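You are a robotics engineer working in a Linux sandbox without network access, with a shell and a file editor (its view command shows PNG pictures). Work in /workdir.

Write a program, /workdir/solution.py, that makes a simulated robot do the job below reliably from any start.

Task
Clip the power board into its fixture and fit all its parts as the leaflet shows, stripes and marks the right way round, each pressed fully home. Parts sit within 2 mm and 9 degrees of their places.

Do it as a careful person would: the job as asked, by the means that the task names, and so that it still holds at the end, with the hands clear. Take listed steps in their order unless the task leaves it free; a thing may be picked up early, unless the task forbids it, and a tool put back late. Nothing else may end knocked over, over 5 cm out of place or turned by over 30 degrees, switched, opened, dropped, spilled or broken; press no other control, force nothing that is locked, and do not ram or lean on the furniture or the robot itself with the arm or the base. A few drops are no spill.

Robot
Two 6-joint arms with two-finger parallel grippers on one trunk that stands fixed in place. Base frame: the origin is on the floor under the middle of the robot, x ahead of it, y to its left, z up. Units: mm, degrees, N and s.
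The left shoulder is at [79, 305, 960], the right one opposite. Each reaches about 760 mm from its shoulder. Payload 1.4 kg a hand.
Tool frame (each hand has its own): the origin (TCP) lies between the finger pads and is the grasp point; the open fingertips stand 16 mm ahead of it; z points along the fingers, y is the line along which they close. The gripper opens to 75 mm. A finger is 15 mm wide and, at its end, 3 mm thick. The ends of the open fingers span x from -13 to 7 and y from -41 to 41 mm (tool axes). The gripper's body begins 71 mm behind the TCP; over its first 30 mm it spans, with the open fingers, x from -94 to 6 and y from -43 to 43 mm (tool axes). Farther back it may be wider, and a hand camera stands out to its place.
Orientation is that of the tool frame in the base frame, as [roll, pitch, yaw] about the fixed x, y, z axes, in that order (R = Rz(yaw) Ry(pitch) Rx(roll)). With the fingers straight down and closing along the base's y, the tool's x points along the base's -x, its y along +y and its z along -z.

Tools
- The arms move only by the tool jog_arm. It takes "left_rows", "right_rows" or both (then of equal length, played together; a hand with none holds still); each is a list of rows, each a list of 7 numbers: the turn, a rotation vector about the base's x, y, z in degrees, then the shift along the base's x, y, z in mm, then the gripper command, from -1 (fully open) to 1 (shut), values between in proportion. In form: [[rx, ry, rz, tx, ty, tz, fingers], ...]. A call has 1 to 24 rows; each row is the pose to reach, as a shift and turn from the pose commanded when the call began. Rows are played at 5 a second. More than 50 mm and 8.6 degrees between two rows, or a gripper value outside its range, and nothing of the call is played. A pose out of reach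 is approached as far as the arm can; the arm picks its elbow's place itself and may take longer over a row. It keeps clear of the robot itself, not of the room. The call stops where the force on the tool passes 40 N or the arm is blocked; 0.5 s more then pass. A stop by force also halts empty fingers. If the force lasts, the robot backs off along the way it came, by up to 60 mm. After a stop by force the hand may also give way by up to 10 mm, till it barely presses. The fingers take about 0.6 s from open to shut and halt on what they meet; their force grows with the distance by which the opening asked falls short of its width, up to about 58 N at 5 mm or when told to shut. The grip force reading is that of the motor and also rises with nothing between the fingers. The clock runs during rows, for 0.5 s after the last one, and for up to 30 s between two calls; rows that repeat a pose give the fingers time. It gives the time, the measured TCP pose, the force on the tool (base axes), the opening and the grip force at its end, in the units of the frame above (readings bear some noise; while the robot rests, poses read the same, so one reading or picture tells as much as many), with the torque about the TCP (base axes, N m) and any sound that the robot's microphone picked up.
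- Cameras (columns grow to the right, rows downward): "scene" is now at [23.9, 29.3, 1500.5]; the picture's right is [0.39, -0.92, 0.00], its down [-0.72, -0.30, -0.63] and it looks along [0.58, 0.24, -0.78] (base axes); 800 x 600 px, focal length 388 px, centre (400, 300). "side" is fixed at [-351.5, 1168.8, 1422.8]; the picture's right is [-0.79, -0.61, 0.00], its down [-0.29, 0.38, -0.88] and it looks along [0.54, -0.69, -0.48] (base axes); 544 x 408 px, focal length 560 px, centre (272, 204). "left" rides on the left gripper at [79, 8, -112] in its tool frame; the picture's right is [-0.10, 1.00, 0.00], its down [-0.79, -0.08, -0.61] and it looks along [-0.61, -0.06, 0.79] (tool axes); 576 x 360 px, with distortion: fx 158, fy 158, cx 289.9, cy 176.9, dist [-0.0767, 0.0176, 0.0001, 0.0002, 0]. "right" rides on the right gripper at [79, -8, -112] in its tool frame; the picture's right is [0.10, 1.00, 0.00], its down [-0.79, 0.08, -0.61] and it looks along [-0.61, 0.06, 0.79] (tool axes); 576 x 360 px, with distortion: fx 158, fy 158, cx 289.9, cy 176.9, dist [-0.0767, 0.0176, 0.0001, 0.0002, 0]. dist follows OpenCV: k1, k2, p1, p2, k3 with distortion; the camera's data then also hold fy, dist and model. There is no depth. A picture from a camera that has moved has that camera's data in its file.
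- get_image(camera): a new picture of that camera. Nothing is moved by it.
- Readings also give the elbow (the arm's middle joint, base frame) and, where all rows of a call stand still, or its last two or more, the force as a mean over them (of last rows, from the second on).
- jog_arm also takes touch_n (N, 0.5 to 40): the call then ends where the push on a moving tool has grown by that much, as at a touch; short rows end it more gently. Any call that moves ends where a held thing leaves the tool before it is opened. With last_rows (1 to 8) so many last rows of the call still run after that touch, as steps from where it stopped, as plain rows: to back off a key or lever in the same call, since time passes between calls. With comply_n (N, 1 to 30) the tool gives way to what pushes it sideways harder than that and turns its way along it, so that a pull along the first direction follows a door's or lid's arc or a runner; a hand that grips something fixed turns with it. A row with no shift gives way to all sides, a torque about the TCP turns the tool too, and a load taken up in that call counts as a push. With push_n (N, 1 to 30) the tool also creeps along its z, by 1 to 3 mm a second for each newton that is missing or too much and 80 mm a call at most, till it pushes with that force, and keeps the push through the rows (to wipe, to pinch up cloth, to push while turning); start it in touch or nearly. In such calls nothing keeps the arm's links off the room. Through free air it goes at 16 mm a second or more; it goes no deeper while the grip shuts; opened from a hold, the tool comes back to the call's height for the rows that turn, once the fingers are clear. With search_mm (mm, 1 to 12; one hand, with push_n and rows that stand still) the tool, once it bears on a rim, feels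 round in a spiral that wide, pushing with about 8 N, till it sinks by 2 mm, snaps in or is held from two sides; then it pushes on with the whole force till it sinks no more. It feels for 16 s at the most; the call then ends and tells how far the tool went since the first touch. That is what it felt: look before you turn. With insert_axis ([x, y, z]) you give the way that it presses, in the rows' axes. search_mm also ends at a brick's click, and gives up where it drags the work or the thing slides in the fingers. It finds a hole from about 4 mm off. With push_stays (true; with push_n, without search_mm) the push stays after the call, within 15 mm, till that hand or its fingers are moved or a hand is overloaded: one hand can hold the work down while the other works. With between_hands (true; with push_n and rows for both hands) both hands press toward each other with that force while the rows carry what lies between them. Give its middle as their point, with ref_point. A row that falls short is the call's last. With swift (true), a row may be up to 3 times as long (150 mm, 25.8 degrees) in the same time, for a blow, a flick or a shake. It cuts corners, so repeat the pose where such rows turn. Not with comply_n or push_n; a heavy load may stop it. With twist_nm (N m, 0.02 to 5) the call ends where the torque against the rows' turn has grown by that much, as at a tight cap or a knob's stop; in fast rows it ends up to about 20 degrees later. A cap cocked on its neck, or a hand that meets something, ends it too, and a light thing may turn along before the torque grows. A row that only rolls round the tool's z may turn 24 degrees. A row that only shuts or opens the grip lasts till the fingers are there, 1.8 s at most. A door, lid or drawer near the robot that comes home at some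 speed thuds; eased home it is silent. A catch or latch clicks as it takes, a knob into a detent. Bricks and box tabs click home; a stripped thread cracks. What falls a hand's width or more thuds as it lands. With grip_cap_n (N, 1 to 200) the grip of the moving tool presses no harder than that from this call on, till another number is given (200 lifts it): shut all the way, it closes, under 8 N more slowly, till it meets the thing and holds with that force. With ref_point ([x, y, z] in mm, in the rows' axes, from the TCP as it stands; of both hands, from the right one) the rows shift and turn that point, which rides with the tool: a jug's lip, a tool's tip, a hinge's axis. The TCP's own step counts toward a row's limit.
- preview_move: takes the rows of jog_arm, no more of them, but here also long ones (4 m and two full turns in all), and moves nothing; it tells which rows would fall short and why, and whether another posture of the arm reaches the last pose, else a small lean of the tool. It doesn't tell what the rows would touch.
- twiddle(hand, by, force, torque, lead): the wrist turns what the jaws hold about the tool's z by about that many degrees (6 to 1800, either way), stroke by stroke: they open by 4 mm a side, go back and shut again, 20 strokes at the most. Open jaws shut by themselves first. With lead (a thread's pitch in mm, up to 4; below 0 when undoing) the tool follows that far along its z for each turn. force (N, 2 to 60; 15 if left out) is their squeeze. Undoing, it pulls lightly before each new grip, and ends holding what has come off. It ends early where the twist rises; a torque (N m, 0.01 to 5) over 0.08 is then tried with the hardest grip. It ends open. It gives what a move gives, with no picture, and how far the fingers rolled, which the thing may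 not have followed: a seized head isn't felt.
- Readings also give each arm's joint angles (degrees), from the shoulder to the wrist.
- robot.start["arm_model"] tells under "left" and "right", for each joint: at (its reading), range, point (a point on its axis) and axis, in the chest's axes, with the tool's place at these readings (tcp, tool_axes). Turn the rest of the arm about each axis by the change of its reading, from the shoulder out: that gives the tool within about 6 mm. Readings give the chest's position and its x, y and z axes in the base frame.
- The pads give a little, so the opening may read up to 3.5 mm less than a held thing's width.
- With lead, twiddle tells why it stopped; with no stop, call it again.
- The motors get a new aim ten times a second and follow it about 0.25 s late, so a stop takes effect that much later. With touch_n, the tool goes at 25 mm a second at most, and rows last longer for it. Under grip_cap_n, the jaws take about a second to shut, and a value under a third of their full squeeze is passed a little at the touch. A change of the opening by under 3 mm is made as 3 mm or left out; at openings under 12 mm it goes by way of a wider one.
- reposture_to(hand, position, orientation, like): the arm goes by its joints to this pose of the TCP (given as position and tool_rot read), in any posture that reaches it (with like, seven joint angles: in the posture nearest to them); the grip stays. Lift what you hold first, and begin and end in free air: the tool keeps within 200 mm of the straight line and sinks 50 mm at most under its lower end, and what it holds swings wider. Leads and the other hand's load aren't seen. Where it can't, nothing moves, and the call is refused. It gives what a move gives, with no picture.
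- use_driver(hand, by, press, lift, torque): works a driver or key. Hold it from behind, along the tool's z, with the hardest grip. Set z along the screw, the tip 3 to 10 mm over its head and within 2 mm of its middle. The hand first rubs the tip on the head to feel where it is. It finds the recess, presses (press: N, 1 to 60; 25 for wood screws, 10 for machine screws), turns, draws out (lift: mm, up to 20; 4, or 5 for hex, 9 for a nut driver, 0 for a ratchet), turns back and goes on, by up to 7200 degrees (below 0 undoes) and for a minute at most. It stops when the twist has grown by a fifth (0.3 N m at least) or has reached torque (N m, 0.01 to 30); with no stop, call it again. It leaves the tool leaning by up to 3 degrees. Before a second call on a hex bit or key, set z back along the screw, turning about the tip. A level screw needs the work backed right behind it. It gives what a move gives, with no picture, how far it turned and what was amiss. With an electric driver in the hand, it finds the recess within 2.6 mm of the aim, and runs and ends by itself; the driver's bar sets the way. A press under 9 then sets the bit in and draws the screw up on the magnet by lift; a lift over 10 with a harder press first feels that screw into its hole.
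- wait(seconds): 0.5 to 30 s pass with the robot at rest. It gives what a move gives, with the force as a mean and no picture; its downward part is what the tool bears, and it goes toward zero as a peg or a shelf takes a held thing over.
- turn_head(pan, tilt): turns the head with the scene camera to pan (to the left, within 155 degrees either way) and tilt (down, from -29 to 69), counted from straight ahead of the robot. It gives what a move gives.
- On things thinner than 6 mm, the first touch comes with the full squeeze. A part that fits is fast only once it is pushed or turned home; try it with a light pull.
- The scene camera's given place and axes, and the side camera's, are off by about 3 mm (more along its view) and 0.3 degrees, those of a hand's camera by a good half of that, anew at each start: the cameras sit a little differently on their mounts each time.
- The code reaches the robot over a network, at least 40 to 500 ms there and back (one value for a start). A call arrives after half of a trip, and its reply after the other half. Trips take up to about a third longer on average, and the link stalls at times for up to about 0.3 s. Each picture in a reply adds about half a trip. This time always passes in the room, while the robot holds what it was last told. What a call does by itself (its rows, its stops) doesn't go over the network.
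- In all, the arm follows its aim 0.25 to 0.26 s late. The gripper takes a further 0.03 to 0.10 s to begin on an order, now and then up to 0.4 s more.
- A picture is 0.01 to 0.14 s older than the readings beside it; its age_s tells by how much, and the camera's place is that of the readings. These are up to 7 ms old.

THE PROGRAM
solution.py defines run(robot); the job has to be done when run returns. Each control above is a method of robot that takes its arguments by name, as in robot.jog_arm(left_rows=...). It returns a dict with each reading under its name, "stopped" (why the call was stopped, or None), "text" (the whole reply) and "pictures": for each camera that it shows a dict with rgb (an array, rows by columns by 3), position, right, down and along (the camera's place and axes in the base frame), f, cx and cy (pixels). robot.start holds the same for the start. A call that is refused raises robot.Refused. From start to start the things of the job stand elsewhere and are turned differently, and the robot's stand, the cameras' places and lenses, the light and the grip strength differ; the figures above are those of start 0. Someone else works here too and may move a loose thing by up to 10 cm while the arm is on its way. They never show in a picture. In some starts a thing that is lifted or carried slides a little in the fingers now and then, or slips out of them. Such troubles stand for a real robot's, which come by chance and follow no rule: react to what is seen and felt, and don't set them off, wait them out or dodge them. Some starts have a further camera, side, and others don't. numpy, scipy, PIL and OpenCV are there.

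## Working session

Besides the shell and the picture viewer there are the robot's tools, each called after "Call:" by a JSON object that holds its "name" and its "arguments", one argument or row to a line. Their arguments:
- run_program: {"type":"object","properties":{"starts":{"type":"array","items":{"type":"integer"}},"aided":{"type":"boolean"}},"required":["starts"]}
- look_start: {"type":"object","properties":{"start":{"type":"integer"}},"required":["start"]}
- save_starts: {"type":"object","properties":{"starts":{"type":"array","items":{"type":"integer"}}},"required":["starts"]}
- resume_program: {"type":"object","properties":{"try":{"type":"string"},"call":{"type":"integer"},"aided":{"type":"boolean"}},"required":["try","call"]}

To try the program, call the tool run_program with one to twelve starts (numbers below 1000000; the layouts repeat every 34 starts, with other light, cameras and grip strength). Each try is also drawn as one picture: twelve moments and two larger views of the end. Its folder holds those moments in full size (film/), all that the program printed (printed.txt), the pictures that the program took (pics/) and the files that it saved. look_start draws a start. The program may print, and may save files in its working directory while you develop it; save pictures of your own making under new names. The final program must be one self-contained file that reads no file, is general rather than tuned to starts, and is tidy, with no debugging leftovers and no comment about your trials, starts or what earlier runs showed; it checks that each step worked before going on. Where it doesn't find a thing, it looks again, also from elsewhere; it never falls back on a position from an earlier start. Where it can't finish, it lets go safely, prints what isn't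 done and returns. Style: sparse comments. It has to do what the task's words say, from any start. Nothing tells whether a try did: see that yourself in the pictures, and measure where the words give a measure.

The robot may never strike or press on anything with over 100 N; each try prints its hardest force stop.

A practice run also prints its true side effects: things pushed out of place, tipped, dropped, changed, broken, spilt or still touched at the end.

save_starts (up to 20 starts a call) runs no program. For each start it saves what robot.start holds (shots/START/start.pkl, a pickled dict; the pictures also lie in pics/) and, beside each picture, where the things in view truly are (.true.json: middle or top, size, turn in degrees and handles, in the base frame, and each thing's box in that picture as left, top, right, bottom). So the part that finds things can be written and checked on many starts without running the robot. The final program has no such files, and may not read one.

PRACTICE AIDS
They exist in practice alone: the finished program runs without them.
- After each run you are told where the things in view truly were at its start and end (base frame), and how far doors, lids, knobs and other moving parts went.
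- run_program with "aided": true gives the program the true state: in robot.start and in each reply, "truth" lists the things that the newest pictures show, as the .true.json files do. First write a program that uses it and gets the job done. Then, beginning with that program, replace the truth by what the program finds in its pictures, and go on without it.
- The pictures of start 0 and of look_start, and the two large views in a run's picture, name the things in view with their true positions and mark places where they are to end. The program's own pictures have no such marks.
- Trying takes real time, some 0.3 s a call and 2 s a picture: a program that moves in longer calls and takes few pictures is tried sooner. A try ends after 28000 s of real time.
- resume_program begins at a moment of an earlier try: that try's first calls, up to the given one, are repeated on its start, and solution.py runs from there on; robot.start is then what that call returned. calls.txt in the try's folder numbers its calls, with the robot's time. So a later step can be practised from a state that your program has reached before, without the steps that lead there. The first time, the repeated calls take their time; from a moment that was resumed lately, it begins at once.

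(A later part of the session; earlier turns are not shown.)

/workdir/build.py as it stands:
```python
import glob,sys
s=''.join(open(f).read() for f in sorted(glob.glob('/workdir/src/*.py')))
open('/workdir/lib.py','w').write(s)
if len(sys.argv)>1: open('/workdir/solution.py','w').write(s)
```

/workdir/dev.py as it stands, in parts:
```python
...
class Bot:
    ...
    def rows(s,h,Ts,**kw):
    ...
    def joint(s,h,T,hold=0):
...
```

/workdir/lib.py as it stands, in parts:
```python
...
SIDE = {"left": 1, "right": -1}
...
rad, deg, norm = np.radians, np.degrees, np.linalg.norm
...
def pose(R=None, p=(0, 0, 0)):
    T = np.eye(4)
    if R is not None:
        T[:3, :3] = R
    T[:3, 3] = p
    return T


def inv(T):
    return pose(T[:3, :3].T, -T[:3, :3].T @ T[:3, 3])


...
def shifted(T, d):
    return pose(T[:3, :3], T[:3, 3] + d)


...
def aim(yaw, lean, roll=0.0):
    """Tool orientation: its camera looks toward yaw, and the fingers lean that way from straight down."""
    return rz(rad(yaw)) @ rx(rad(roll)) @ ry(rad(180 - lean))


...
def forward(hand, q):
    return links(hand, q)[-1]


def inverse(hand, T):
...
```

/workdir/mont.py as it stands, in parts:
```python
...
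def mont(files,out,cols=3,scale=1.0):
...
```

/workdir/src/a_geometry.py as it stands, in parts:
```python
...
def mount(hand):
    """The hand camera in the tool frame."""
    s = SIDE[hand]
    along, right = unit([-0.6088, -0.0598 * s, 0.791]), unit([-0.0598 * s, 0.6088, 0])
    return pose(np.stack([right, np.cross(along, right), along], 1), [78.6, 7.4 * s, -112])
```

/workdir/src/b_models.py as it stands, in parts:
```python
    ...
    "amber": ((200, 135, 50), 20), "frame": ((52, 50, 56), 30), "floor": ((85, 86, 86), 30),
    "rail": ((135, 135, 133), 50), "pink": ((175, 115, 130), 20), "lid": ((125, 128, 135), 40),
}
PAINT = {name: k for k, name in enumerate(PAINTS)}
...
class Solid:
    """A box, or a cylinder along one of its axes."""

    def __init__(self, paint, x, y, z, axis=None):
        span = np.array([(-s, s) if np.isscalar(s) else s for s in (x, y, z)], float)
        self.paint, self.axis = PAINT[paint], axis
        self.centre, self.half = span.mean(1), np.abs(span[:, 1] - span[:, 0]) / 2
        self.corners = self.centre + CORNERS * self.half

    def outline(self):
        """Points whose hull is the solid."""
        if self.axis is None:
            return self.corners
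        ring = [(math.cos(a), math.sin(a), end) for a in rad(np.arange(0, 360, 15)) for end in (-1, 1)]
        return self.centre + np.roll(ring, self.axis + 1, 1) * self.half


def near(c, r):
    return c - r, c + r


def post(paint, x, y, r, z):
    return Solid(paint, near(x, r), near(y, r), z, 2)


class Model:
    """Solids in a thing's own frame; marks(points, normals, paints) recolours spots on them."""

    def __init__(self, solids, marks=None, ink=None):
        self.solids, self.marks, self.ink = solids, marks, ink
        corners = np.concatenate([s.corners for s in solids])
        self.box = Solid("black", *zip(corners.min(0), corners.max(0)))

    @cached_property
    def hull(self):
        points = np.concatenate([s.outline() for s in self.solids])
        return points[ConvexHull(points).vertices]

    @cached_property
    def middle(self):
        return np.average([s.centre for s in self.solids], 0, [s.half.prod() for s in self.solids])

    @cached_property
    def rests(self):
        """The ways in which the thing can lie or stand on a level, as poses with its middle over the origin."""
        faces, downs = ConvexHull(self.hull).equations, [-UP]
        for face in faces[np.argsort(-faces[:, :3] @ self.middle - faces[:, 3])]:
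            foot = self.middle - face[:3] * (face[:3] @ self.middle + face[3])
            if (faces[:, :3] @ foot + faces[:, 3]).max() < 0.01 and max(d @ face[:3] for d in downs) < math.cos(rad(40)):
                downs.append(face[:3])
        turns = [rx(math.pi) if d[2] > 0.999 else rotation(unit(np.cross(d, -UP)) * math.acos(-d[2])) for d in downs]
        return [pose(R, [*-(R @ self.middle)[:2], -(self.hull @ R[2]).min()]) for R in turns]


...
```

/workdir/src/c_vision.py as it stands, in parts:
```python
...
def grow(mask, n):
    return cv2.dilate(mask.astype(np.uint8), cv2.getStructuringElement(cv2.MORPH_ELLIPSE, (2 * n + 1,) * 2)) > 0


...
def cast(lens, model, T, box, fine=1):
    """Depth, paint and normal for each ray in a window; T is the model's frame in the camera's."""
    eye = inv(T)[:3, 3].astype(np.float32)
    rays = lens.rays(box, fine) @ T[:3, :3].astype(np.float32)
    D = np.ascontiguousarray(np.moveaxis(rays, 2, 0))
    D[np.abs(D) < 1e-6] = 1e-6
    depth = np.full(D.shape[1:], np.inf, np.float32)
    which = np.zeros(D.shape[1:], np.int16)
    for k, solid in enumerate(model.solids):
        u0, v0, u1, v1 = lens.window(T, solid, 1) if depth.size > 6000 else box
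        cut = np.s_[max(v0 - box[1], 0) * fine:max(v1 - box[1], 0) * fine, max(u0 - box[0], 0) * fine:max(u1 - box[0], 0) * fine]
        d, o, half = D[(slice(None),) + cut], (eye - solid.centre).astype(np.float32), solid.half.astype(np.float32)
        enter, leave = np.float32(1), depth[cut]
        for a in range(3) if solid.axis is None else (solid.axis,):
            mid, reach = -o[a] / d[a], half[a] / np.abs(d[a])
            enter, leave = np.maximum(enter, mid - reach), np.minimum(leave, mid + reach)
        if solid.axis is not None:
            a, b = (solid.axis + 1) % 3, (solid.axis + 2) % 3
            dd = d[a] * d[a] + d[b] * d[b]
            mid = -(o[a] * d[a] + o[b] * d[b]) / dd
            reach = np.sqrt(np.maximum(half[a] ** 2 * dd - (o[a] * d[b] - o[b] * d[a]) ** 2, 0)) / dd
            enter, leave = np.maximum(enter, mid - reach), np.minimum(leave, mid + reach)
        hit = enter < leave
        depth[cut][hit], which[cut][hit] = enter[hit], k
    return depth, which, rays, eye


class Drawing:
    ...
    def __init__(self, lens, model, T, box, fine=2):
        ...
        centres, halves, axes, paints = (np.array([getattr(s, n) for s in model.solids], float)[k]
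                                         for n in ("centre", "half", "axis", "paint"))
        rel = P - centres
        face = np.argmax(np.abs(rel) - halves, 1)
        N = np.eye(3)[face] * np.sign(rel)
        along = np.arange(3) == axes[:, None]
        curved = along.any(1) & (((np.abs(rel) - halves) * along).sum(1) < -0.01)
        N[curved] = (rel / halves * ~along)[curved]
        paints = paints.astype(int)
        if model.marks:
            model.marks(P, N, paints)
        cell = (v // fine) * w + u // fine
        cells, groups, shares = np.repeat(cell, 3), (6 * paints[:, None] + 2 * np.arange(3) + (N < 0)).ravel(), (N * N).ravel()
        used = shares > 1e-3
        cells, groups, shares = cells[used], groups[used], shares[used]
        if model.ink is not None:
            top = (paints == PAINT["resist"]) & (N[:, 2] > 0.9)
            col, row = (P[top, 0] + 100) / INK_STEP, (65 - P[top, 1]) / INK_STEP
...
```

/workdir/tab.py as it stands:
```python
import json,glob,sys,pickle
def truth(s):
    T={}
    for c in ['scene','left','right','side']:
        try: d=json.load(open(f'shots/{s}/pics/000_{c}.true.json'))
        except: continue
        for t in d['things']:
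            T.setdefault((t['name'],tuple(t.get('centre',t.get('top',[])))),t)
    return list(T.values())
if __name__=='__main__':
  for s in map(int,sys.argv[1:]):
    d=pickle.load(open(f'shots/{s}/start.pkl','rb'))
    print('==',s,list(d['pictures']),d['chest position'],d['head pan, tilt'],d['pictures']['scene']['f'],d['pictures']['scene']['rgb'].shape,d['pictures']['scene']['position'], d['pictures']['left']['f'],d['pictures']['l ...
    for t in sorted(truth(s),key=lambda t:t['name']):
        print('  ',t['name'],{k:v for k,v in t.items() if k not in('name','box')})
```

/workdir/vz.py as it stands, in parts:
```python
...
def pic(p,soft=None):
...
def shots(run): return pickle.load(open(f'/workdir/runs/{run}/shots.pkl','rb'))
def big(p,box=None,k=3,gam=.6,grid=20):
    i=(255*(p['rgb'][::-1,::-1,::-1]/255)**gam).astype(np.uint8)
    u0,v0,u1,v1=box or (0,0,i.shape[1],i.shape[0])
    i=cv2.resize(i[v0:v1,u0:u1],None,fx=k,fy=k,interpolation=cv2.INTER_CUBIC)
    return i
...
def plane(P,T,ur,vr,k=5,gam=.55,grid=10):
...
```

View /workdir/start0/pics/000_scene.png

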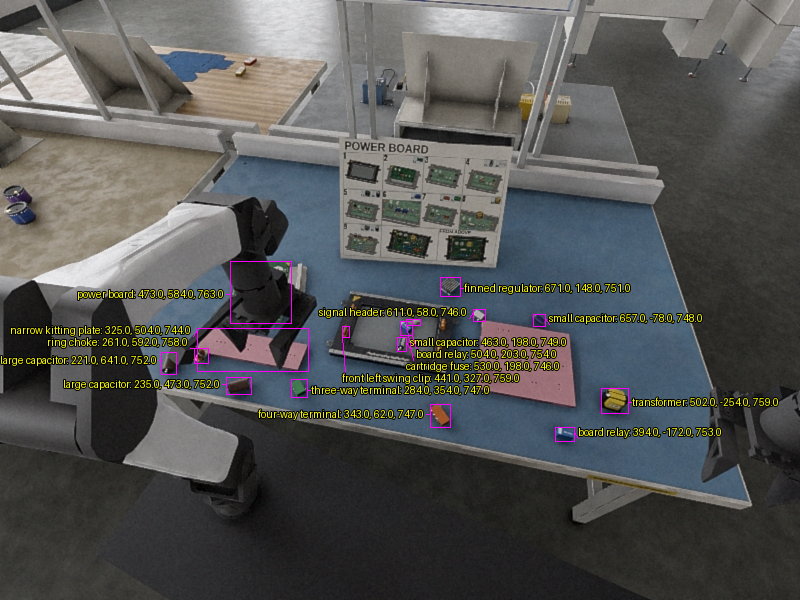

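```bash
cd /workdir && cat mont.py tune.py t9.py | head -90; cat > t12.py <<'E'
from vz import *
ims=[]
for run in ('009_start22','009_start7'):
  for p in shots(run):
    if p['tag'][0]=='own':
        print(run,p['cam'],p['tag'],p['read'][p['cam']+'_finger_gap'])
        if run=='009_start22' : ims.append(big(p,(140,0,440,230),2,.45))
mont(ims,'v/a.png',3)
E
rm -f v/*.png; OMP_NUM_THREADS=1 python t12.py; python tab.py 0 | cut -c1-260
```

```text
import sys,cv2,numpy as np
def mont(files,out,cols=3,scale=1.0):
    ims=[cv2.imread(f) if isinstance(f,str) else f for f in files]
    ims=[cv2.resize(i,None,fx=scale,fy=scale,interpolation=cv2.INTER_AREA if scale<1 else cv2.INTER_CUBIC) for i in ims]
    h=max(i.shape[0] for i in ims);w=max(i.shape[1] for i in ims)
    rows=(len(ims)+cols-1)//cols
    M=np.zeros((rows*h,cols*w,3),np.uint8)
    for k,i in enumerate(ims):
        M[k//cols*h:k//cols*h+i.shape[0],k%cols*w:k%cols*w+i.shape[1]]=i
    cv2.imwrite(out,M)
if __name__=='__main__':
    mont(sys.argv[4:],sys.argv[1],int(sys.argv[2]),float(sys.argv[3]))
from vz import *
def tune(build,par,views,rounds=3,prior=1.5,cov=None,step=.4,scale=0,fine=3):
    "views: list of [picture,T,Tprior]; refines T in place and returns params"
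    names=list(par);x0=np.array([par[n] for n in names],float);x=x0.copy();cov=spread(4,3) if cov is None else cov
    for it in range(rounds):
        mk=lambda x:build(**dict(zip(names,x)))
        M=mk(x);var=[]
        for i in range(len(x)):
            pair=[]
            for s in(-1,1):
                m=mk(x+s*step*np.eye(len(x))[i]);m.box=M.box;pair.append(m)
            var.append(pair)
        H=np.eye(len(x))/prior**2;g=H@(x-x0);ms=[]
        for v in views:
            P=v[0];e=fit(P,M,v[2],cov,(scale,scale),start=v[1]);v[1]=e.T;ms.append(e.match)
            c=Comparison(P,M,v[1],scale,fine)
            if c.count<12: continue
            use=c.use;r=(c.whole-c.target)[use]
            cols=[]
            for a,b in var:
                ca,cb=Comparison(P,a,v[1],scale,fine),Comparison(P,b,v[1],scale,fine)
                cols.append(((cb.whole-ca.whole)/(2*step))[use])
            for d,s in zip(np.eye(6),[.3]*3+[.3/M.box.half.max()]*3):
                o=[]
                for sg in(-1,1):
                    cc=Comparison(P,M,v[1]@twist(d*s*sg),scale,fine);W=np.zeros(P.rgb.shape,np.float32);u0,v0,u1,v1=cc.box;W[v0:v1,u0:u1]=cc.whole;u0,v0,u1,v1=c.box;o.append(W[v0:v1,u0:u1])
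                cols.append(((o[1]-o[0])/(2*s))[use])
            J=np.stack(cols,-1);miss=(r*r).sum(1);s2=np.mean(miss)+5
            w=1/(1+miss/(3*s2))/s2/4
            Jw=(J*w[:,None,None]).reshape(-1,J.shape[-1]);A=Jw.T@J.reshape(-1,J.shape[-1]);b=Jw.T@r.ravel();n=len(x)
            I=np.linalg.inv(cov);App=A[n:,n:]+I;bp=b[n:]+I@untwist(inv(v[2])@v[1]);K=A[:n,n:]@np.linalg.inv(App)
            H+=A[:n,:n]-K@A[n:,:n];g+=b[:n]-K@bp
        x=x-np.clip(1.3*np.linalg.solve(H,g),-1.5,1.5)
        print(round(np.mean(ms),3),{n:round(float(a),1) for n,a in zip(names,x)},flush=True)
    print('sd',np.sqrt(np.diag(np.linalg.inv(H))))
    return dict(zip(names,x))
from tune import *
def build(ox,oy,ri,rz_,lx,ly,lz,fz,cw,cz,c0,c1,bw,bz,ty,tw,tx,tz):
    def marks(P, N, paints):
        x, y = P[:, 0], P[:, 1]
        top = (N[:, 2] > 0.9) & (np.abs(P[:, 2]) < 0.1)
        mark(paints, top & (x > -tx) & (y - 82 > 1.3 * (x + tx-14.5)), "yellow")
        mark(paints, top & (np.abs(x - 1.5) < 48) & (np.abs(y + ty) < tw), "lid")
        screw = np.hypot(np.abs(np.abs(x) - 80) - 40, np.abs(y) - 86) < 1.6
        mark(paints, screw & (N[:, 2] > 0.9), "black")
    solids = [Solid("floor", 100, 65, (-13, fz))]
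    for s in (-1, 1):
        solids += [Solid("frame", (s * 100.5, s * ox), oy, (-12, 0)), Solid("frame", 100.5, (s * 65.5, s * oy), (-12, 0)),
                   Solid("frame", (s * lx, s * 100.5), 65.5, (-12, lz)), Solid("frame", lx, (s * ly, s * 65.5), (-12, lz)),
                   Solid("rail", ox, (s * ri, s * oy), (0, rz_)), post("metal", s * 92, -58, 1.6, (-2, 1.5)),
                   Solid("frame", (s * 86, s * lx), (-ly, -52), (-12, lz))]
        solids += [Solid("floor", (s * ox, s * 146), near(y, 10), (-12, tz)) for y in (-60, 60)]
        for sy in(-1,1): solids+=[Solid('amber',near(s*109,bw),(sy*(28+c0-1),sy*(28+c1+1)),(.3,bz)),Solid('amber',near(s*109,cw),(sy*(28+c0),sy*(28+c1)),(bz,cz))]
    return Model(solids, marks)
D=[o for o in pickle.load(open('cal.pkl','rb')) if o['tag'][0]=='cal' and o['match']>.7 and norm(o['cam'][:3,3]-o['F'][:3,3])<250]
print(len(D));D=D[::len(D)//14]
S={r:shots(f'009_start{r}') for r in(22,7,12)}
V=[[pic(S[o['r']][o['k']],.8),o['T'],o['T']] for o in D];del S
p=tune(build,dict(ox=130,oy=90,ri=82,rz_=4.5,lx=96,ly=61,lz=-1.6,fz=-11,cw=2.5,cz=14.5,c0=-6,c1=14,bw=5,bz=3,ty=73.5,tw=2.3,tx=118.5,tz=-8.5),V,3,fine=2,step=.6)
print([deg(rotvec(v[1][:3,:3]@v[2][:3,:3].T)) for v in V])
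009_start22 left ('own', 1) 0.0
009_start22 left ('own', 0.8) 8.0
009_start22 left ('own', 0.6) 15.0
009_start22 left ('own', 0.4) 21.9
009_start22 left ('own', 0.2) 29.9
009_start22 left ('own', 0) 37.1
009_start22 left ('own', -0.3) 49.0
009_start22 left ('own', -0.6) 60.0
009_start22 left ('own', -1) 75.0
009_start22 right ('own', 1) 0.0
009_start22 right ('own', 0.8) 8.0
009_start22 right ('own', 0.6) 15.0
009_start22 right ('own', 0.4) 23.0
009_start22 right ('own', 0.2) 29.9
009_start22 right ('own', 0) 38.1
009_start22 right ('own', -0.3) 49.0
009_start22 right ('own', -0.6) 60.0
009_start22 right ('own', -1) 75.0
009_start7 left ('own', 1) 0.0
009_start7 left ('own', 0.8) 8.0
009_start7 left ('own', 0.6) 15.0
009_start7 left ('own', 0.4) 23.0
009_start7 left ('own', 0.2) 30.0
009_start7 left ('own', 0) 37.0
009_start7 left ('own', -0.3) 49.0
009_start7 left ('own', -0.6) 60.0
009_start7 left ('own', -1) 75.0
009_start7 right ('own', 1) 0.0
009_start7 right ('own', 0.8) 8.0
009_start7 right ('own', 0.6) 15.0
009_start7 right ('own', 0.4) 22.0
009_start7 right ('own', 0.2) 30.0
009_start7 right ('own', 0) 38.0
009_start7 right ('own', -0.3) 49.0
009_start7 right ('own', -0.6) 60.0
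009_start7 right ('own', -1) 75.0
== 0 ['scene', 'right', 'left', 'side'] [0.2, -0.0, 960.0] [22.8, 51.2] 388.0 (600, 800, 3) [  23.9   29.3 1500.5] 158.0 (360, 576, 3)
   board relay {'centre': [504.0, 203.0, 754.0], 'size': [29.0, 13.0, 26.0], 'yaw': -111.0, 'tilt': 0, 'foot_top_z': [741.0, 767.0]}
   board relay {'centre': [394.0, -172.0, 753.0], 'size': [29.0, 13.0, 26.0], 'yaw': -86.0, 'tilt': 0, 'foot_top_z': [740.0, 765.0]}
   cartridge fuse {'centre': [530.0, 198.0, 746.0], 'size': [38.0, 10.0, 10.0], 'yaw': -50.0, 'tilt': 150, 'foot_top_z': [740.0, 753.0]}
   finned regulator {'centre': [671.0, 148.0, 751.0], 'size': [34.0, 23.0, 44.0], 'yaw': -112.0, 'tilt': 90, 'foot_top_z': [740.0, 763.0]}
   four-way terminal {'centre': [343.0, 62.0, 747.0], 'size': [40.0, 14.0, 24.0], 'yaw': -125.0, 'tilt': 90, 'foot_top_z': [740.0, 754.0]}
   front left swing clip {'centre': [441.0, 327.0, 759.0], 'handles': [[440.0, 327.0, 762.0]], 'moves': 'turns', 'axis': [0.0, 0.0, 1.0], 'pivot': [444.0, 328.0, 752.0], 'now': 0.0, 'shut_open': [0.0, 90.0]}
   large capacitor {'centre': [221.0, 641.0, 752.0], 'size': [25.0, 25.0, 46.0], 'yaw': 151.0, 'tilt': 90, 'foot_top_z': [740.0, 765.0]}
   large capacitor {'centre': [235.0, 473.0, 752.0], 'size': [25.0, 25.0, 46.0], 'yaw': 72.0, 'tilt': 90, 'foot_top_z': [740.0, 765.0]}
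   narrow kitting plate {'centre': [325.0, 504.0, 744.0], 'size': [240.0, 64.0, 9.0], 'yaw': -79.0, 'tilt': 0, 'foot_top_z': [740.0, 749.0]}
   power board {'centre': [473.0, 584.0, 763.0], 'size': [200.0, 130.0, 21.0], 'yaw': -154.0, 'tilt': 7, 'foot_top_z': [744.0, 782.0]}
   ring choke {'centre': [261.0, 592.0, 758.0], 'size': [26.0, 18.0, 33.0], 'yaw': -173.0, 'tilt': 10, 'foot_top_z': [739.0, 776.0]}
   signal header {'centre': [611.0, 58.0, 746.0], 'size': [14.0, 24.0, 20.0], 'yaw': -21.0, 'tilt': 70, 'foot_top_z': [736.0, 756.0]}
   small capacitor {'centre': [463.0, 198.0, 749.0], 'size': [16.0, 16.0, 30.0], 'yaw': 99.0, 'tilt': 90, 'foot_top_z': [738.0, 760.0]}
   small capacitor {'centre': [657.0, -78.0, 748.0], 'size': [16.0, 16.0, 30.0], 'yaw': 151.0, 'tilt': 90, 'foot_top_z': [740.0, 756.0]}
   three-way terminal {'centre': [284.0, 354.0, 747.0], 'size': [30.0, 14.0, 24.0], 'yaw': -124.0, 'tilt': 90, 'foot_top_z': [740.0, 754.0]}
   transformer {'centre': [502.0, -254.0, 759.0], 'size': [42.0, 35.0, 38.0], 'yaw': -86.0, 'tilt': 0, 'foot_top_z': [740.0, 777.0]}
```

View /workdir/v/a.png

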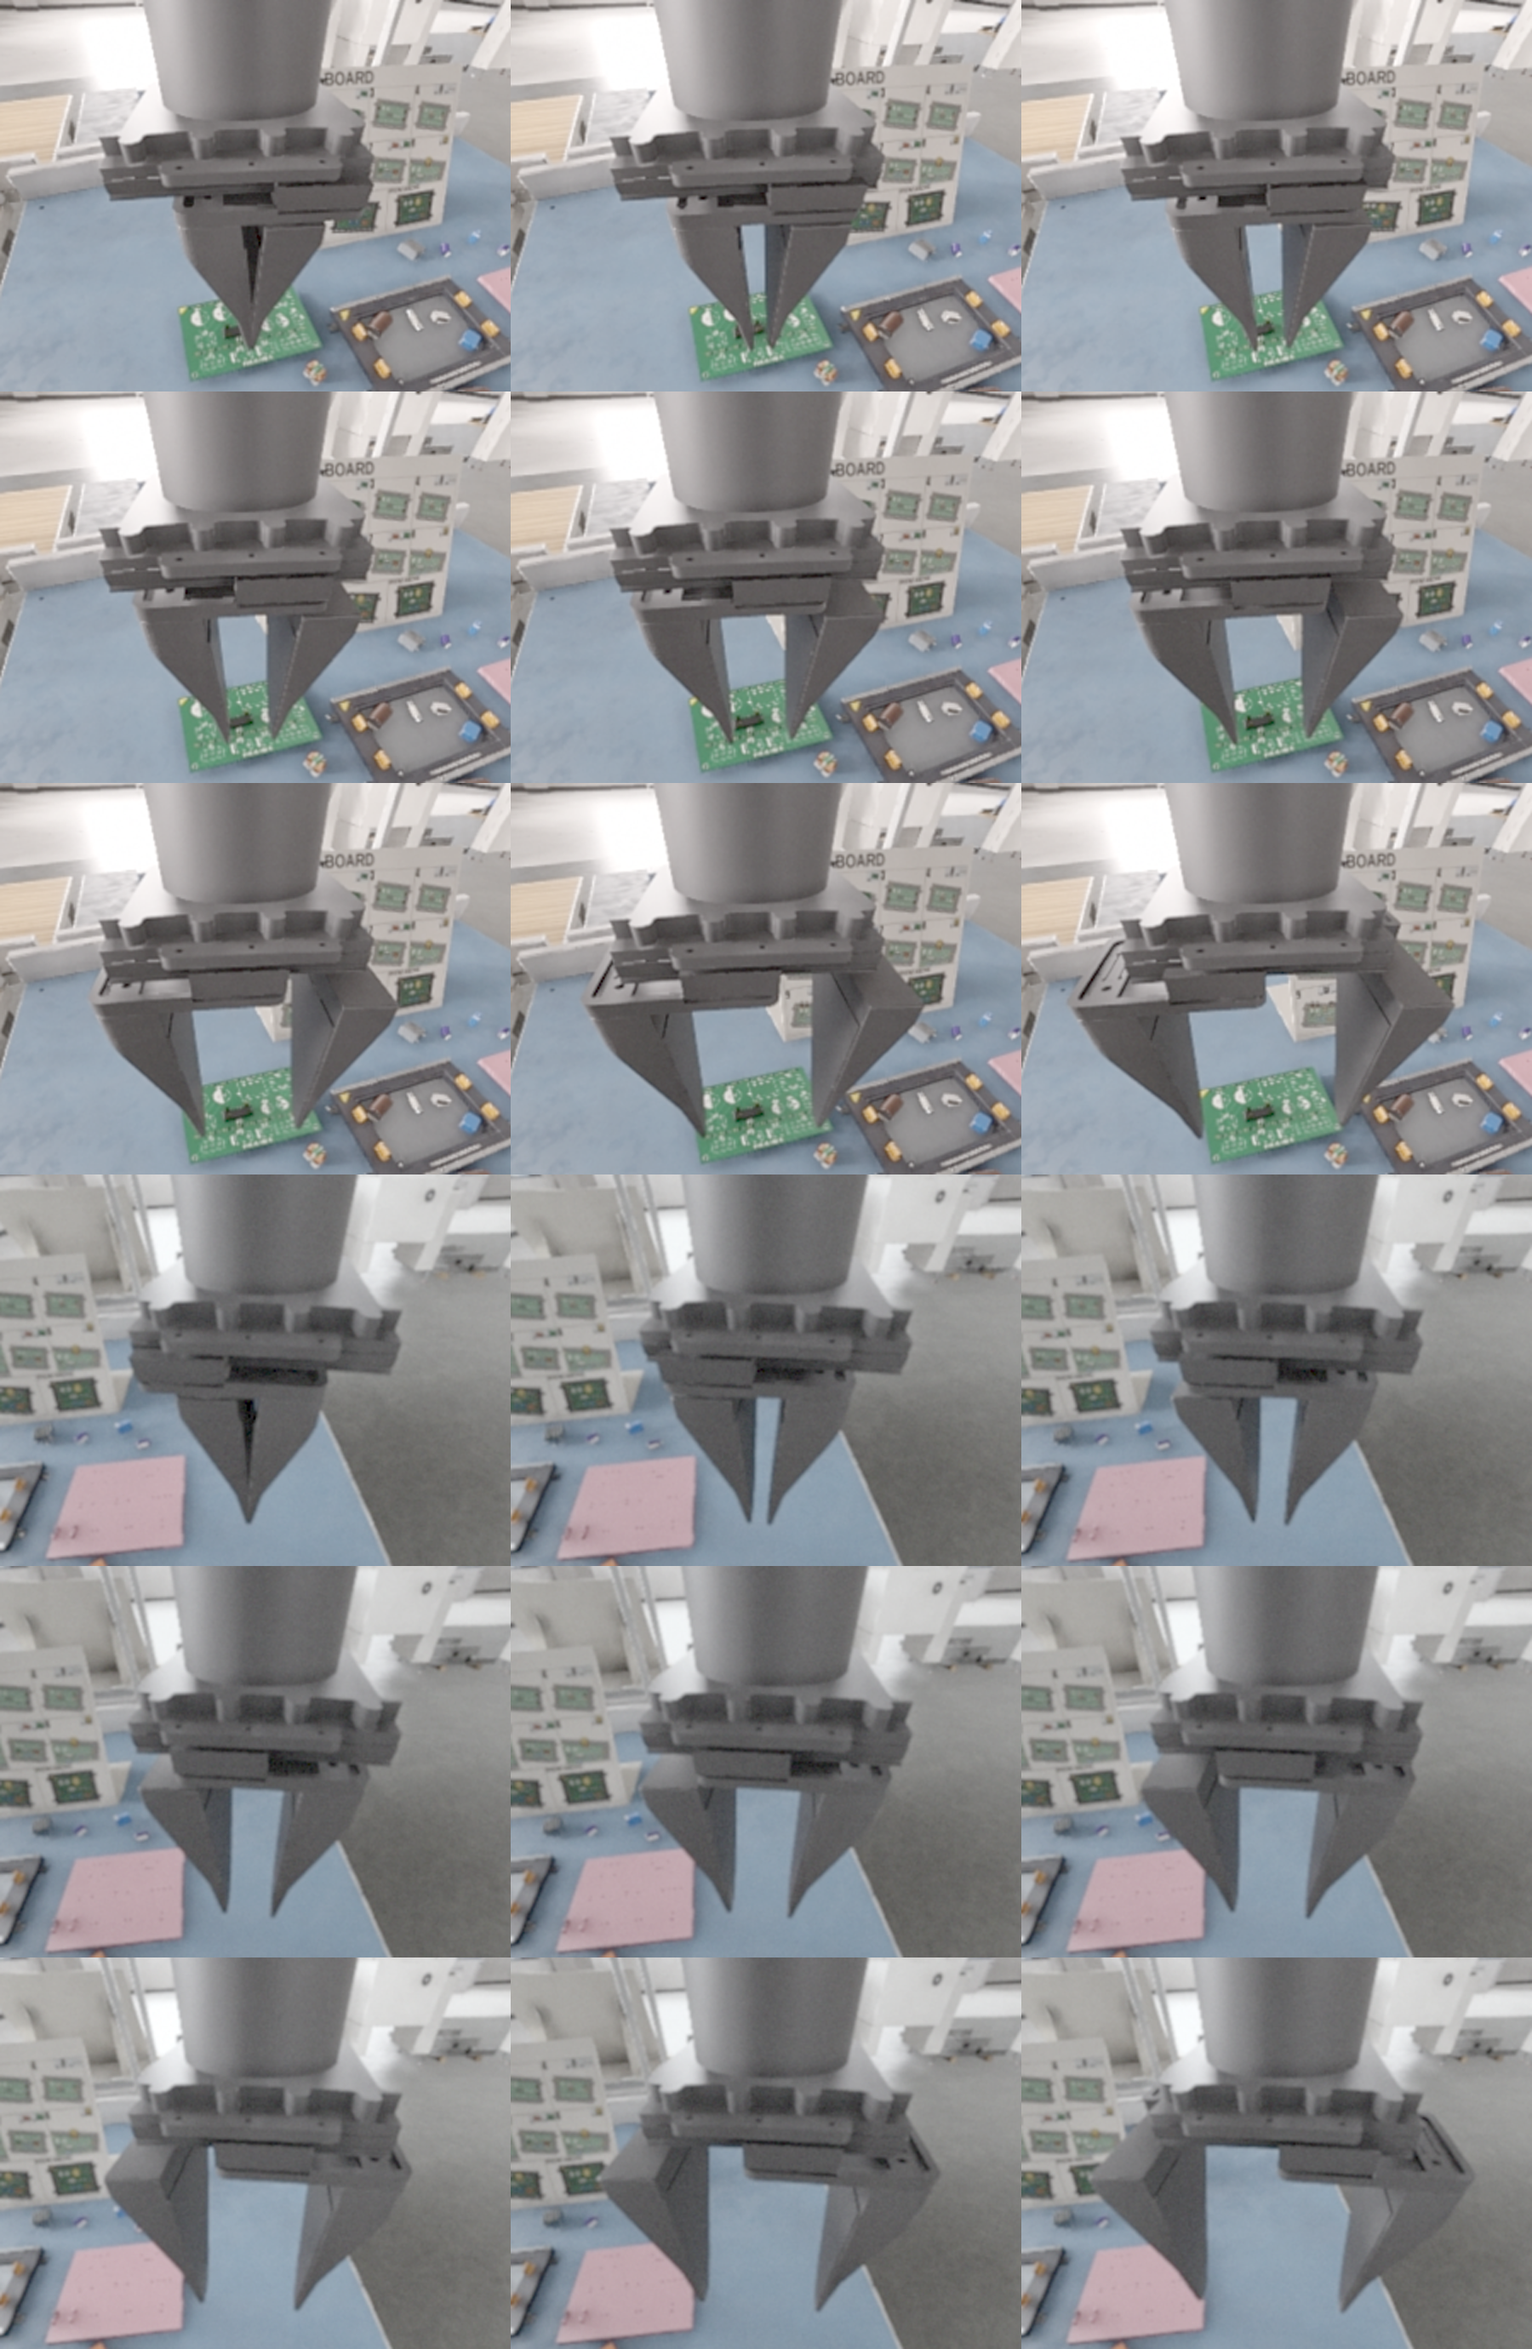

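```bash
cd /workdir && cat > solution.py <<'E'
import sys; sys.path.insert(0,'/workdir')
from dev import *
import lib
from lib import inverse,forward,rad,deg,aim,norm
def run(robot):
    b=Bot(robot); log=[]
    rng=np.random.default_rng(1)
    def rd(h): return inverse(h,b.T(h))
    def go(h,qs): b.rows(h,[forward(h,q) for q in qs])
    LAG=rad([.24,.85,.35,.25,.33,.3])
    for h,T in (('left',lib.pose(aim(-20,20),[480,120,880])),('left',lib.pose(aim(-70,10),[400,350,880])),('right',lib.pose(aim(20,35),[520,-60,880]))):
        b.joint(h,T,1)
        for mode in ('path','dither','dither1'):
          for rep in range(2):
            Tt=lib.shifted(T,rng.normal(0,6,3)); qt=inverse(h,Tt); corr=np.zeros(6); out=[]
            up=inverse(h,lib.shifted(Tt,[0,0,10]))-qt; s=np.where(up>0,1,-1); up=s*np.maximum(np.abs(up),rad(.7))
            for it in range(6):
                if mode=='path': qs=[qt+corr+up+s*LAG]*2+[qt+corr+up*k-s*LAG for k in(.6,.3,0,0)]
                elif mode=='dither':
                    A=rad([.7,1.5,1.3,1.1,1.,.9]); qs=[qt+corr+A*k for k in(1,1,-.85,-.85,.7,.7,-.55,-.55,.4,0)]
                else:
                    A=rad([.7,1.5,1.3,1.1,1.,.9])*1.3; qs=[qt+corr+A*k for k in(1,-1,.85,-.75,.65,-.55,.4,0)]
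                go(h,qs); q=rd(h); e=qt-q; corr+=.8*e
                out.append(norm(b.T(h)[:3,3]-Tt[:3,3])); log.append((h,mode,rep,it,deg(e),b.T(h)[:3,3]-Tt[:3,3]))
            print(h,mode,np.array(out))
        b.joint(h,lib.pose(aim(0,0),[260,350*lib.SIDE[h],950]))
    pickle.dump(log,open('log.pkl','wb'))
E
```

```text
(no output)
```

Call:
{"name": "run_program", "arguments": {
  "starts": [22,7]
}}

```text
start 22: the program crashed; ended at 60 s after 26 calls; force stops 0; side effects: none; picture: runs/010_start22/film.png
truly, at the start (base frame, mm): power board middle [479.0, 396.0, 767.0], turned -81.0 degrees; signal header middle [468.0, 61.0, 748.0], turned 162.0 degrees; small capacitor middle [620.0, -186.0, 748.0], turned 30.0 degrees; small capacitor middle [631.0, -46.0, 748.0], turned 64.0 degrees; board relay middle [656.0, -131.0, 753.0], turned -52.0 degrees; board relay middle [416.0, 30.0, 748.0], turned -50.0 degrees; ring choke middle [393.0, 307.0, 756.0], turned 31.0 degrees; transformer middle [261.0, 94.0, 759.0], turned 120.0 degrees; three-way terminal middle [329.0, 425.0, 747.0], turned 93.0 degrees; four-way terminal middle [355.0, -206.0, 747.0], turned 45.0 degrees; large capacitor middle [328.0, 82.0, 752.0], turned -150.0 degrees; large capacitor middle [462.0, 177.0, 754.0], turned -130.0 degrees; finned regulator middle [627.0, 38.0, 751.0], turned 117.0 degrees; cartridge fuse middle [467.0, 110.0, 746.0], turned -179.0 degrees; front left swing clip middle [387.0, 206.0, 759.0], turned to 0.0 degrees (shut 0.0, open 90.0); back left swing clip middle [449.0, 219.0, 759.0], turned to 0.0 degrees (shut 0.0, open 90.0)
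truly, at the end (base frame, mm): power board middle [479.0, 396.0, 767.0], turned -81.0 degrees; signal header middle [468.0, 61.0, 748.0], turned 162.0 degrees; small capacitor middle [620.0, -186.0, 748.0], turned 30.0 degrees; small capacitor middle [631.0, -46.0, 748.0], turned 64.0 degrees; board relay middle [656.0, -131.0, 753.0], turned -52.0 degrees; board relay middle [416.0, 30.0, 748.0], turned -50.0 degrees; ring choke middle [393.0, 307.0, 756.0], turned 31.0 degrees; transformer middle [261.0, 94.0, 759.0], turned 120.0 degrees; three-way terminal middle [329.0, 425.0, 747.0], turned 93.0 degrees; four-way terminal middle [355.0, -206.0, 747.0], turned 45.0 degrees; large capacitor middle [328.0, 82.0, 752.0], turned -150.0 degrees; large capacitor middle [462.0, 177.0, 754.0], turned -130.0 degrees; finned regulator middle [627.0, 38.0, 751.0], turned 117.0 degrees; cartridge fuse middle [467.0, 110.0, 746.0], turned -179.0 degrees; back left swing clip middle [449.0, 219.0, 759.0], turned to 0.0 degrees (shut 0.0, open 90.0); front left swing clip middle [387.0, 206.0, 759.0], turned to 0.0 degrees (shut 0.0, open 90.0)
truly, parts that move: front left swing clip turns from 0 (shut) to 90 (open) degrees: 0 at the start, 0 to 0 on the way, 0 at the end; back left swing clip turns from 0 (shut) to 90 (open) degrees: 0 at the start, 0 to 0 on the way, 0 at the end; back right swing clip turns from 0 (shut) to 90 (open) degrees: 0 at the start, 0 to 0 on the way, 0 at the end
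left path [1.07 1.47 1.1  0.92 0.74 0.75]
left path [3.07 1.4  0.93 0.97 1.68 0.81]
left dither [0.98 1.69 1.24 2.91 1.33 0.59]
left dither [1.41 2.5  0.7  1.62 1.41 1.33]
Traceback (most recent call last):
  File "solution.py", line 23, in run
    go(h,qs); q=rd(h); e=qt-q; corr+=.8*e
    ~~^^^^^^
  File "solution.py", line 9, in go
    def go(h,qs): b.rows(h,[forward(h,q) for q in qs])
                  ~~~~~~^^^^^^^^^^^^^^^^^^^^^^^^^^^^^^
  File "/workdir/dev.py", line 13, in rows
    s.last=s.r.jog_arm(**{h+'_rows':rows},**kw); s.cmd[h]=Ts[-1]
           ~~~~~~~~~~~^^^^^^^^^^^^^^^^^^^^^^^^^
Refused: row 2 steps farther than a row can; nothing moved

start 7: the program crashed; ended at 58 s after 26 calls; force stops 0; side effects: none; picture: runs/010_start7/film.png
truly, at the start (base frame, mm): power board middle [637.0, 318.0, 767.0], turned -96.0 degrees; signal header middle [509.0, -159.0, 746.0], turned 50.0 degrees; small capacitor middle [304.0, 9.0, 748.0], turned -88.0 degrees; small capacitor middle [310.0, -42.0, 748.0], turned -95.0 degrees; board relay middle [626.0, -321.0, 753.0], turned 119.0 degrees; board relay middle [479.0, -36.0, 754.0], turned -144.0 degrees; ring choke middle [337.0, -17.0, 756.0], turned 96.0 degrees; transformer middle [607.0, -198.0, 759.0], turned -127.0 degrees; three-way terminal middle [512.0, 496.0, 747.0], turned 146.0 degrees; four-way terminal middle [387.0, -448.0, 747.0], turned -150.0 degrees; large capacitor middle [338.0, 449.0, 752.0], turned -3.0 degrees; large capacitor middle [342.0, 153.0, 752.0], turned -102.0 degrees; finned regulator middle [297.0, -233.0, 751.0], turned 178.0 degrees; cartridge fuse middle [330.0, -114.0, 745.0], turned -176.0 degrees; front left swing clip middle [450.0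, 107.0, 759.0], turned to 0.0 degrees (shut 0.0, open 90.0); front right swing clip middle [447.0, -111.0, 759.0], turned to 0.0 degrees (shut 0.0, open 90.0)
truly, at the end (base frame, mm): power board middle [637.0, 318.0, 767.0], turned -96.0 degrees; signal header middle [509.0, -159.0, 746.0], turned 50.0 degrees; small capacitor middle [304.0, 9.0, 748.0], turned -88.0 degrees; small capacitor middle [310.0, -42.0, 748.0], turned -95.0 degrees; board relay middle [626.0, -321.0, 753.0], turned 119.0 degrees; board relay middle [479.0, -36.0, 754.0], turned -144.0 degrees; ring choke middle [337.0, -17.0, 756.0], turned 96.0 degrees; transformer middle [607.0, -198.0, 759.0], turned -127.0 degrees; three-way terminal middle [512.0, 496.0, 747.0], turned 146.0 degrees; four-way terminal middle [387.0, -448.0, 747.0], turned -150.0 degrees; large capacitor middle [338.0, 449.0, 752.0], turned -3.0 degrees; large capacitor middle [342.0, 153.0, 752.0], turned -102.0 degrees; finned regulator middle [297.0, -233.0, 751.0], turned 178.0 degrees; cartridge fuse middle [330.0, -114.0, 745.0], turned -176.0 degrees; front left swing clip middle [450.0, 107.0, 759.0], turned to 0.0 degrees (shut 0.0, open 90.0); back left swing clip middle [514.0, 106.0, 759.0], turned to 0.0 degrees (shut 0.0, open 90.0)
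truly, parts that move: front left swing clip turns from 0 (shut) to 90 (open) degrees: 0 at the start, 0 to 0 on the way, 0 at the end; front right swing clip turns from 0 (shut) to 90 (open) degrees: 0 at the start, 0 to 0 on the way, 0 at the end; back left swing clip turns from 0 (shut) to 90 (open) degrees: 0 at the start, 0 to 0 on the way, 0 at the end
left path [1.12 0.43 2.88 2.69 1.14 2.15]
left path [2.03 0.28 0.48 0.61 0.26 1.48]
left dither [2.48 1.21 2.09 3.27 3.39 2.91]
left dither [1.33 5.44 1.22 3.47 1.79 1.67]
Traceback (most recent call last):
  File "solution.py", line 23, in run
    go(h,qs); q=rd(h); e=qt-q; corr+=.8*e
    ~~^^^^^^
  File "solution.py", line 9, in go
    def go(h,qs): b.rows(h,[forward(h,q) for q in qs])
                  ~~~~~~^^^^^^^^^^^^^^^^^^^^^^^^^^^^^^
  File "/workdir/dev.py", line 13, in rows
    s.last=s.r.jog_arm(**{h+'_rows':rows},**kw); s.cmd[h]=Ts[-1]
           ~~~~~~~~~~~^^^^^^^^^^^^^^^^^^^^^^^^^
Refused: row 2 steps farther than a row can; nothing moved
```

```bash
cd /workdir
python - <<'E'
import re
p='/workdir/src/b_models.py'; s=open(p).read()
s=s.replace('''        return self.centre + np.roll(ring, self.axis + 1, 1) * self.half

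''','''        return self.centre + np.roll(ring, self.axis + 1, 1) * self.half

    def distance(self, P):
        d = np.abs(P - self.centre) - self.half
        if self.axis is not None:
            a, b = (self.axis + 1) % 3, (self.axis + 2) % 3
            d = np.stack([d[..., self.axis], np.hypot(P[..., a] - self.centre[a], P[..., b] - self.centre[b]) - self.half[a]], -1)
        return norm(np.maximum(d, 0), axis=-1) + np.minimum(d.max(-1), 0)


class Wedge(Solid):
    """The hull of some points."""

    def __init__(self, paint, points):
        points = np.array(points, float)
        super().__init__(paint, *zip(points.min(0), points.max(0)))
        self.corners = points
        self.planes = np.unique(ConvexHull(points).equations.round(5), axis=0)

    def distance(self, P):
        return (P @ self.planes[:, :3].T + self.planes[:, 3]).max(-1)

''')
s=s.replace('''    @cached_property
    def hull(self):''','''    def distance(self, P):
        return np.min([s.distance(P) for s in self.solids], 0)

    @cached_property
    def hull(self):''')
s=s.replace('''"lid": ((125, 128, 135), 40),''','''"lid": ((125, 128, 135), 40),
    "finger": ((42, 41, 42), 25),''')
open(p,'w').write(s)
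p='/workdir/src/c_vision.py'; s=open(p).read()
s=s.replace('''        for a in range(3) if solid.axis is None else (solid.axis,):
''','''        for plane in solid.planes.astype(np.float32):
            toward = np.tensordot(plane[:3], d, 1)
            t = -(plane[:3] @ eye + plane[3]) / toward
            enter, leave = np.where(toward < 0, np.maximum(enter, t), enter), np.where(toward > 0, np.minimum(leave, t), leave)
        for a in range(3) if solid.axis is None else (solid.axis,):
''')
s=s.replace('''        paints = paints.astype(int)
''','''        for n, solid in enumerate(model.solids):
            if len(solid.planes):
                N[k == n] = solid.planes[np.argmax(P[k == n] @ solid.planes[:, :3].T + solid.planes[:, 3], 1), :3]
        paints = paints.astype(int)
''')
open(p,'w').write(s)
p='/workdir/src/b_models.py'; s=open(p).read()
s=s.replace('''    """A box, or a cylinder along one of its axes."""

''','''    """A box, or a cylinder along one of its axes."""

    planes = np.zeros((0, 4))

''')
open(p,'w').write(s)
E
python build.py; cat > t13.py <<'E'
from vz import *
def finger(s,g,p):
    def sec(z,x0,x1,y0,y1): return [(x,s*(g/2+y),z) for x in(x0,x1) for y in(y0,y1)]
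    A=sec(16,p['a0'],p['a1'],0,p['at']);B=sec(-8,p['b0'],7,p['bi'],p['bt']);C=sec(-46,p['c0'],7,p['ci'],p['ct']);D=sec(p['dz'],-94,7,p['ci'],p['dt'])
    return [Wedge('finger',A+B),Wedge('finger',B+C),Wedge('finger',C+D)]
PAR=dict(a0=-4,a1=7,at=2.5,b0=-27,bi=.7,bt=8.5,c0=-70,ci=2.5,ct=24,dz=-62,dt=27)
def grip(g,p=PAR,h='left'):
    return Model(finger(1,g,p)+finger(-1,g,p)+[Solid('finger',(-94,10),43,(-90,-66)),post('finger',-44,0,28,(-200,-90))])
if __name__=='__main__':
  ims=[]
  for run in ('009_start22','009_start7'):
    for p in shots(run):
      if p['tag'][0]=='own' and p['tag'][1] in(1,0,-1):
        h=p['cam'];g=p['read'][h+'_finger_gap'];P=pic(p,.8);P.camera=mount(h)
        d=cast(P.lens,grip(g),inv(P.camera),(0,0,576,360),3)[0]
        im=(255*(p['rgb'][...,::-1]/255)**.5).astype(np.uint8);im=cv2.resize(im,None,fx=3,fy=3,interpolation=cv2.INTER_CUBIC)
        m=np.isfinite(d);im[grow(m,1)&~m]=(0,0,255)
        ims.append(im[::-1,::-1][3*60:3*230,3*170:3*410].copy())
  mont(ims[:6],'v/a.png',3,.75)
E
rm -f v/*.png; OMP_NUM_THREADS=1 python t13.py
```

```text
(no output)
```

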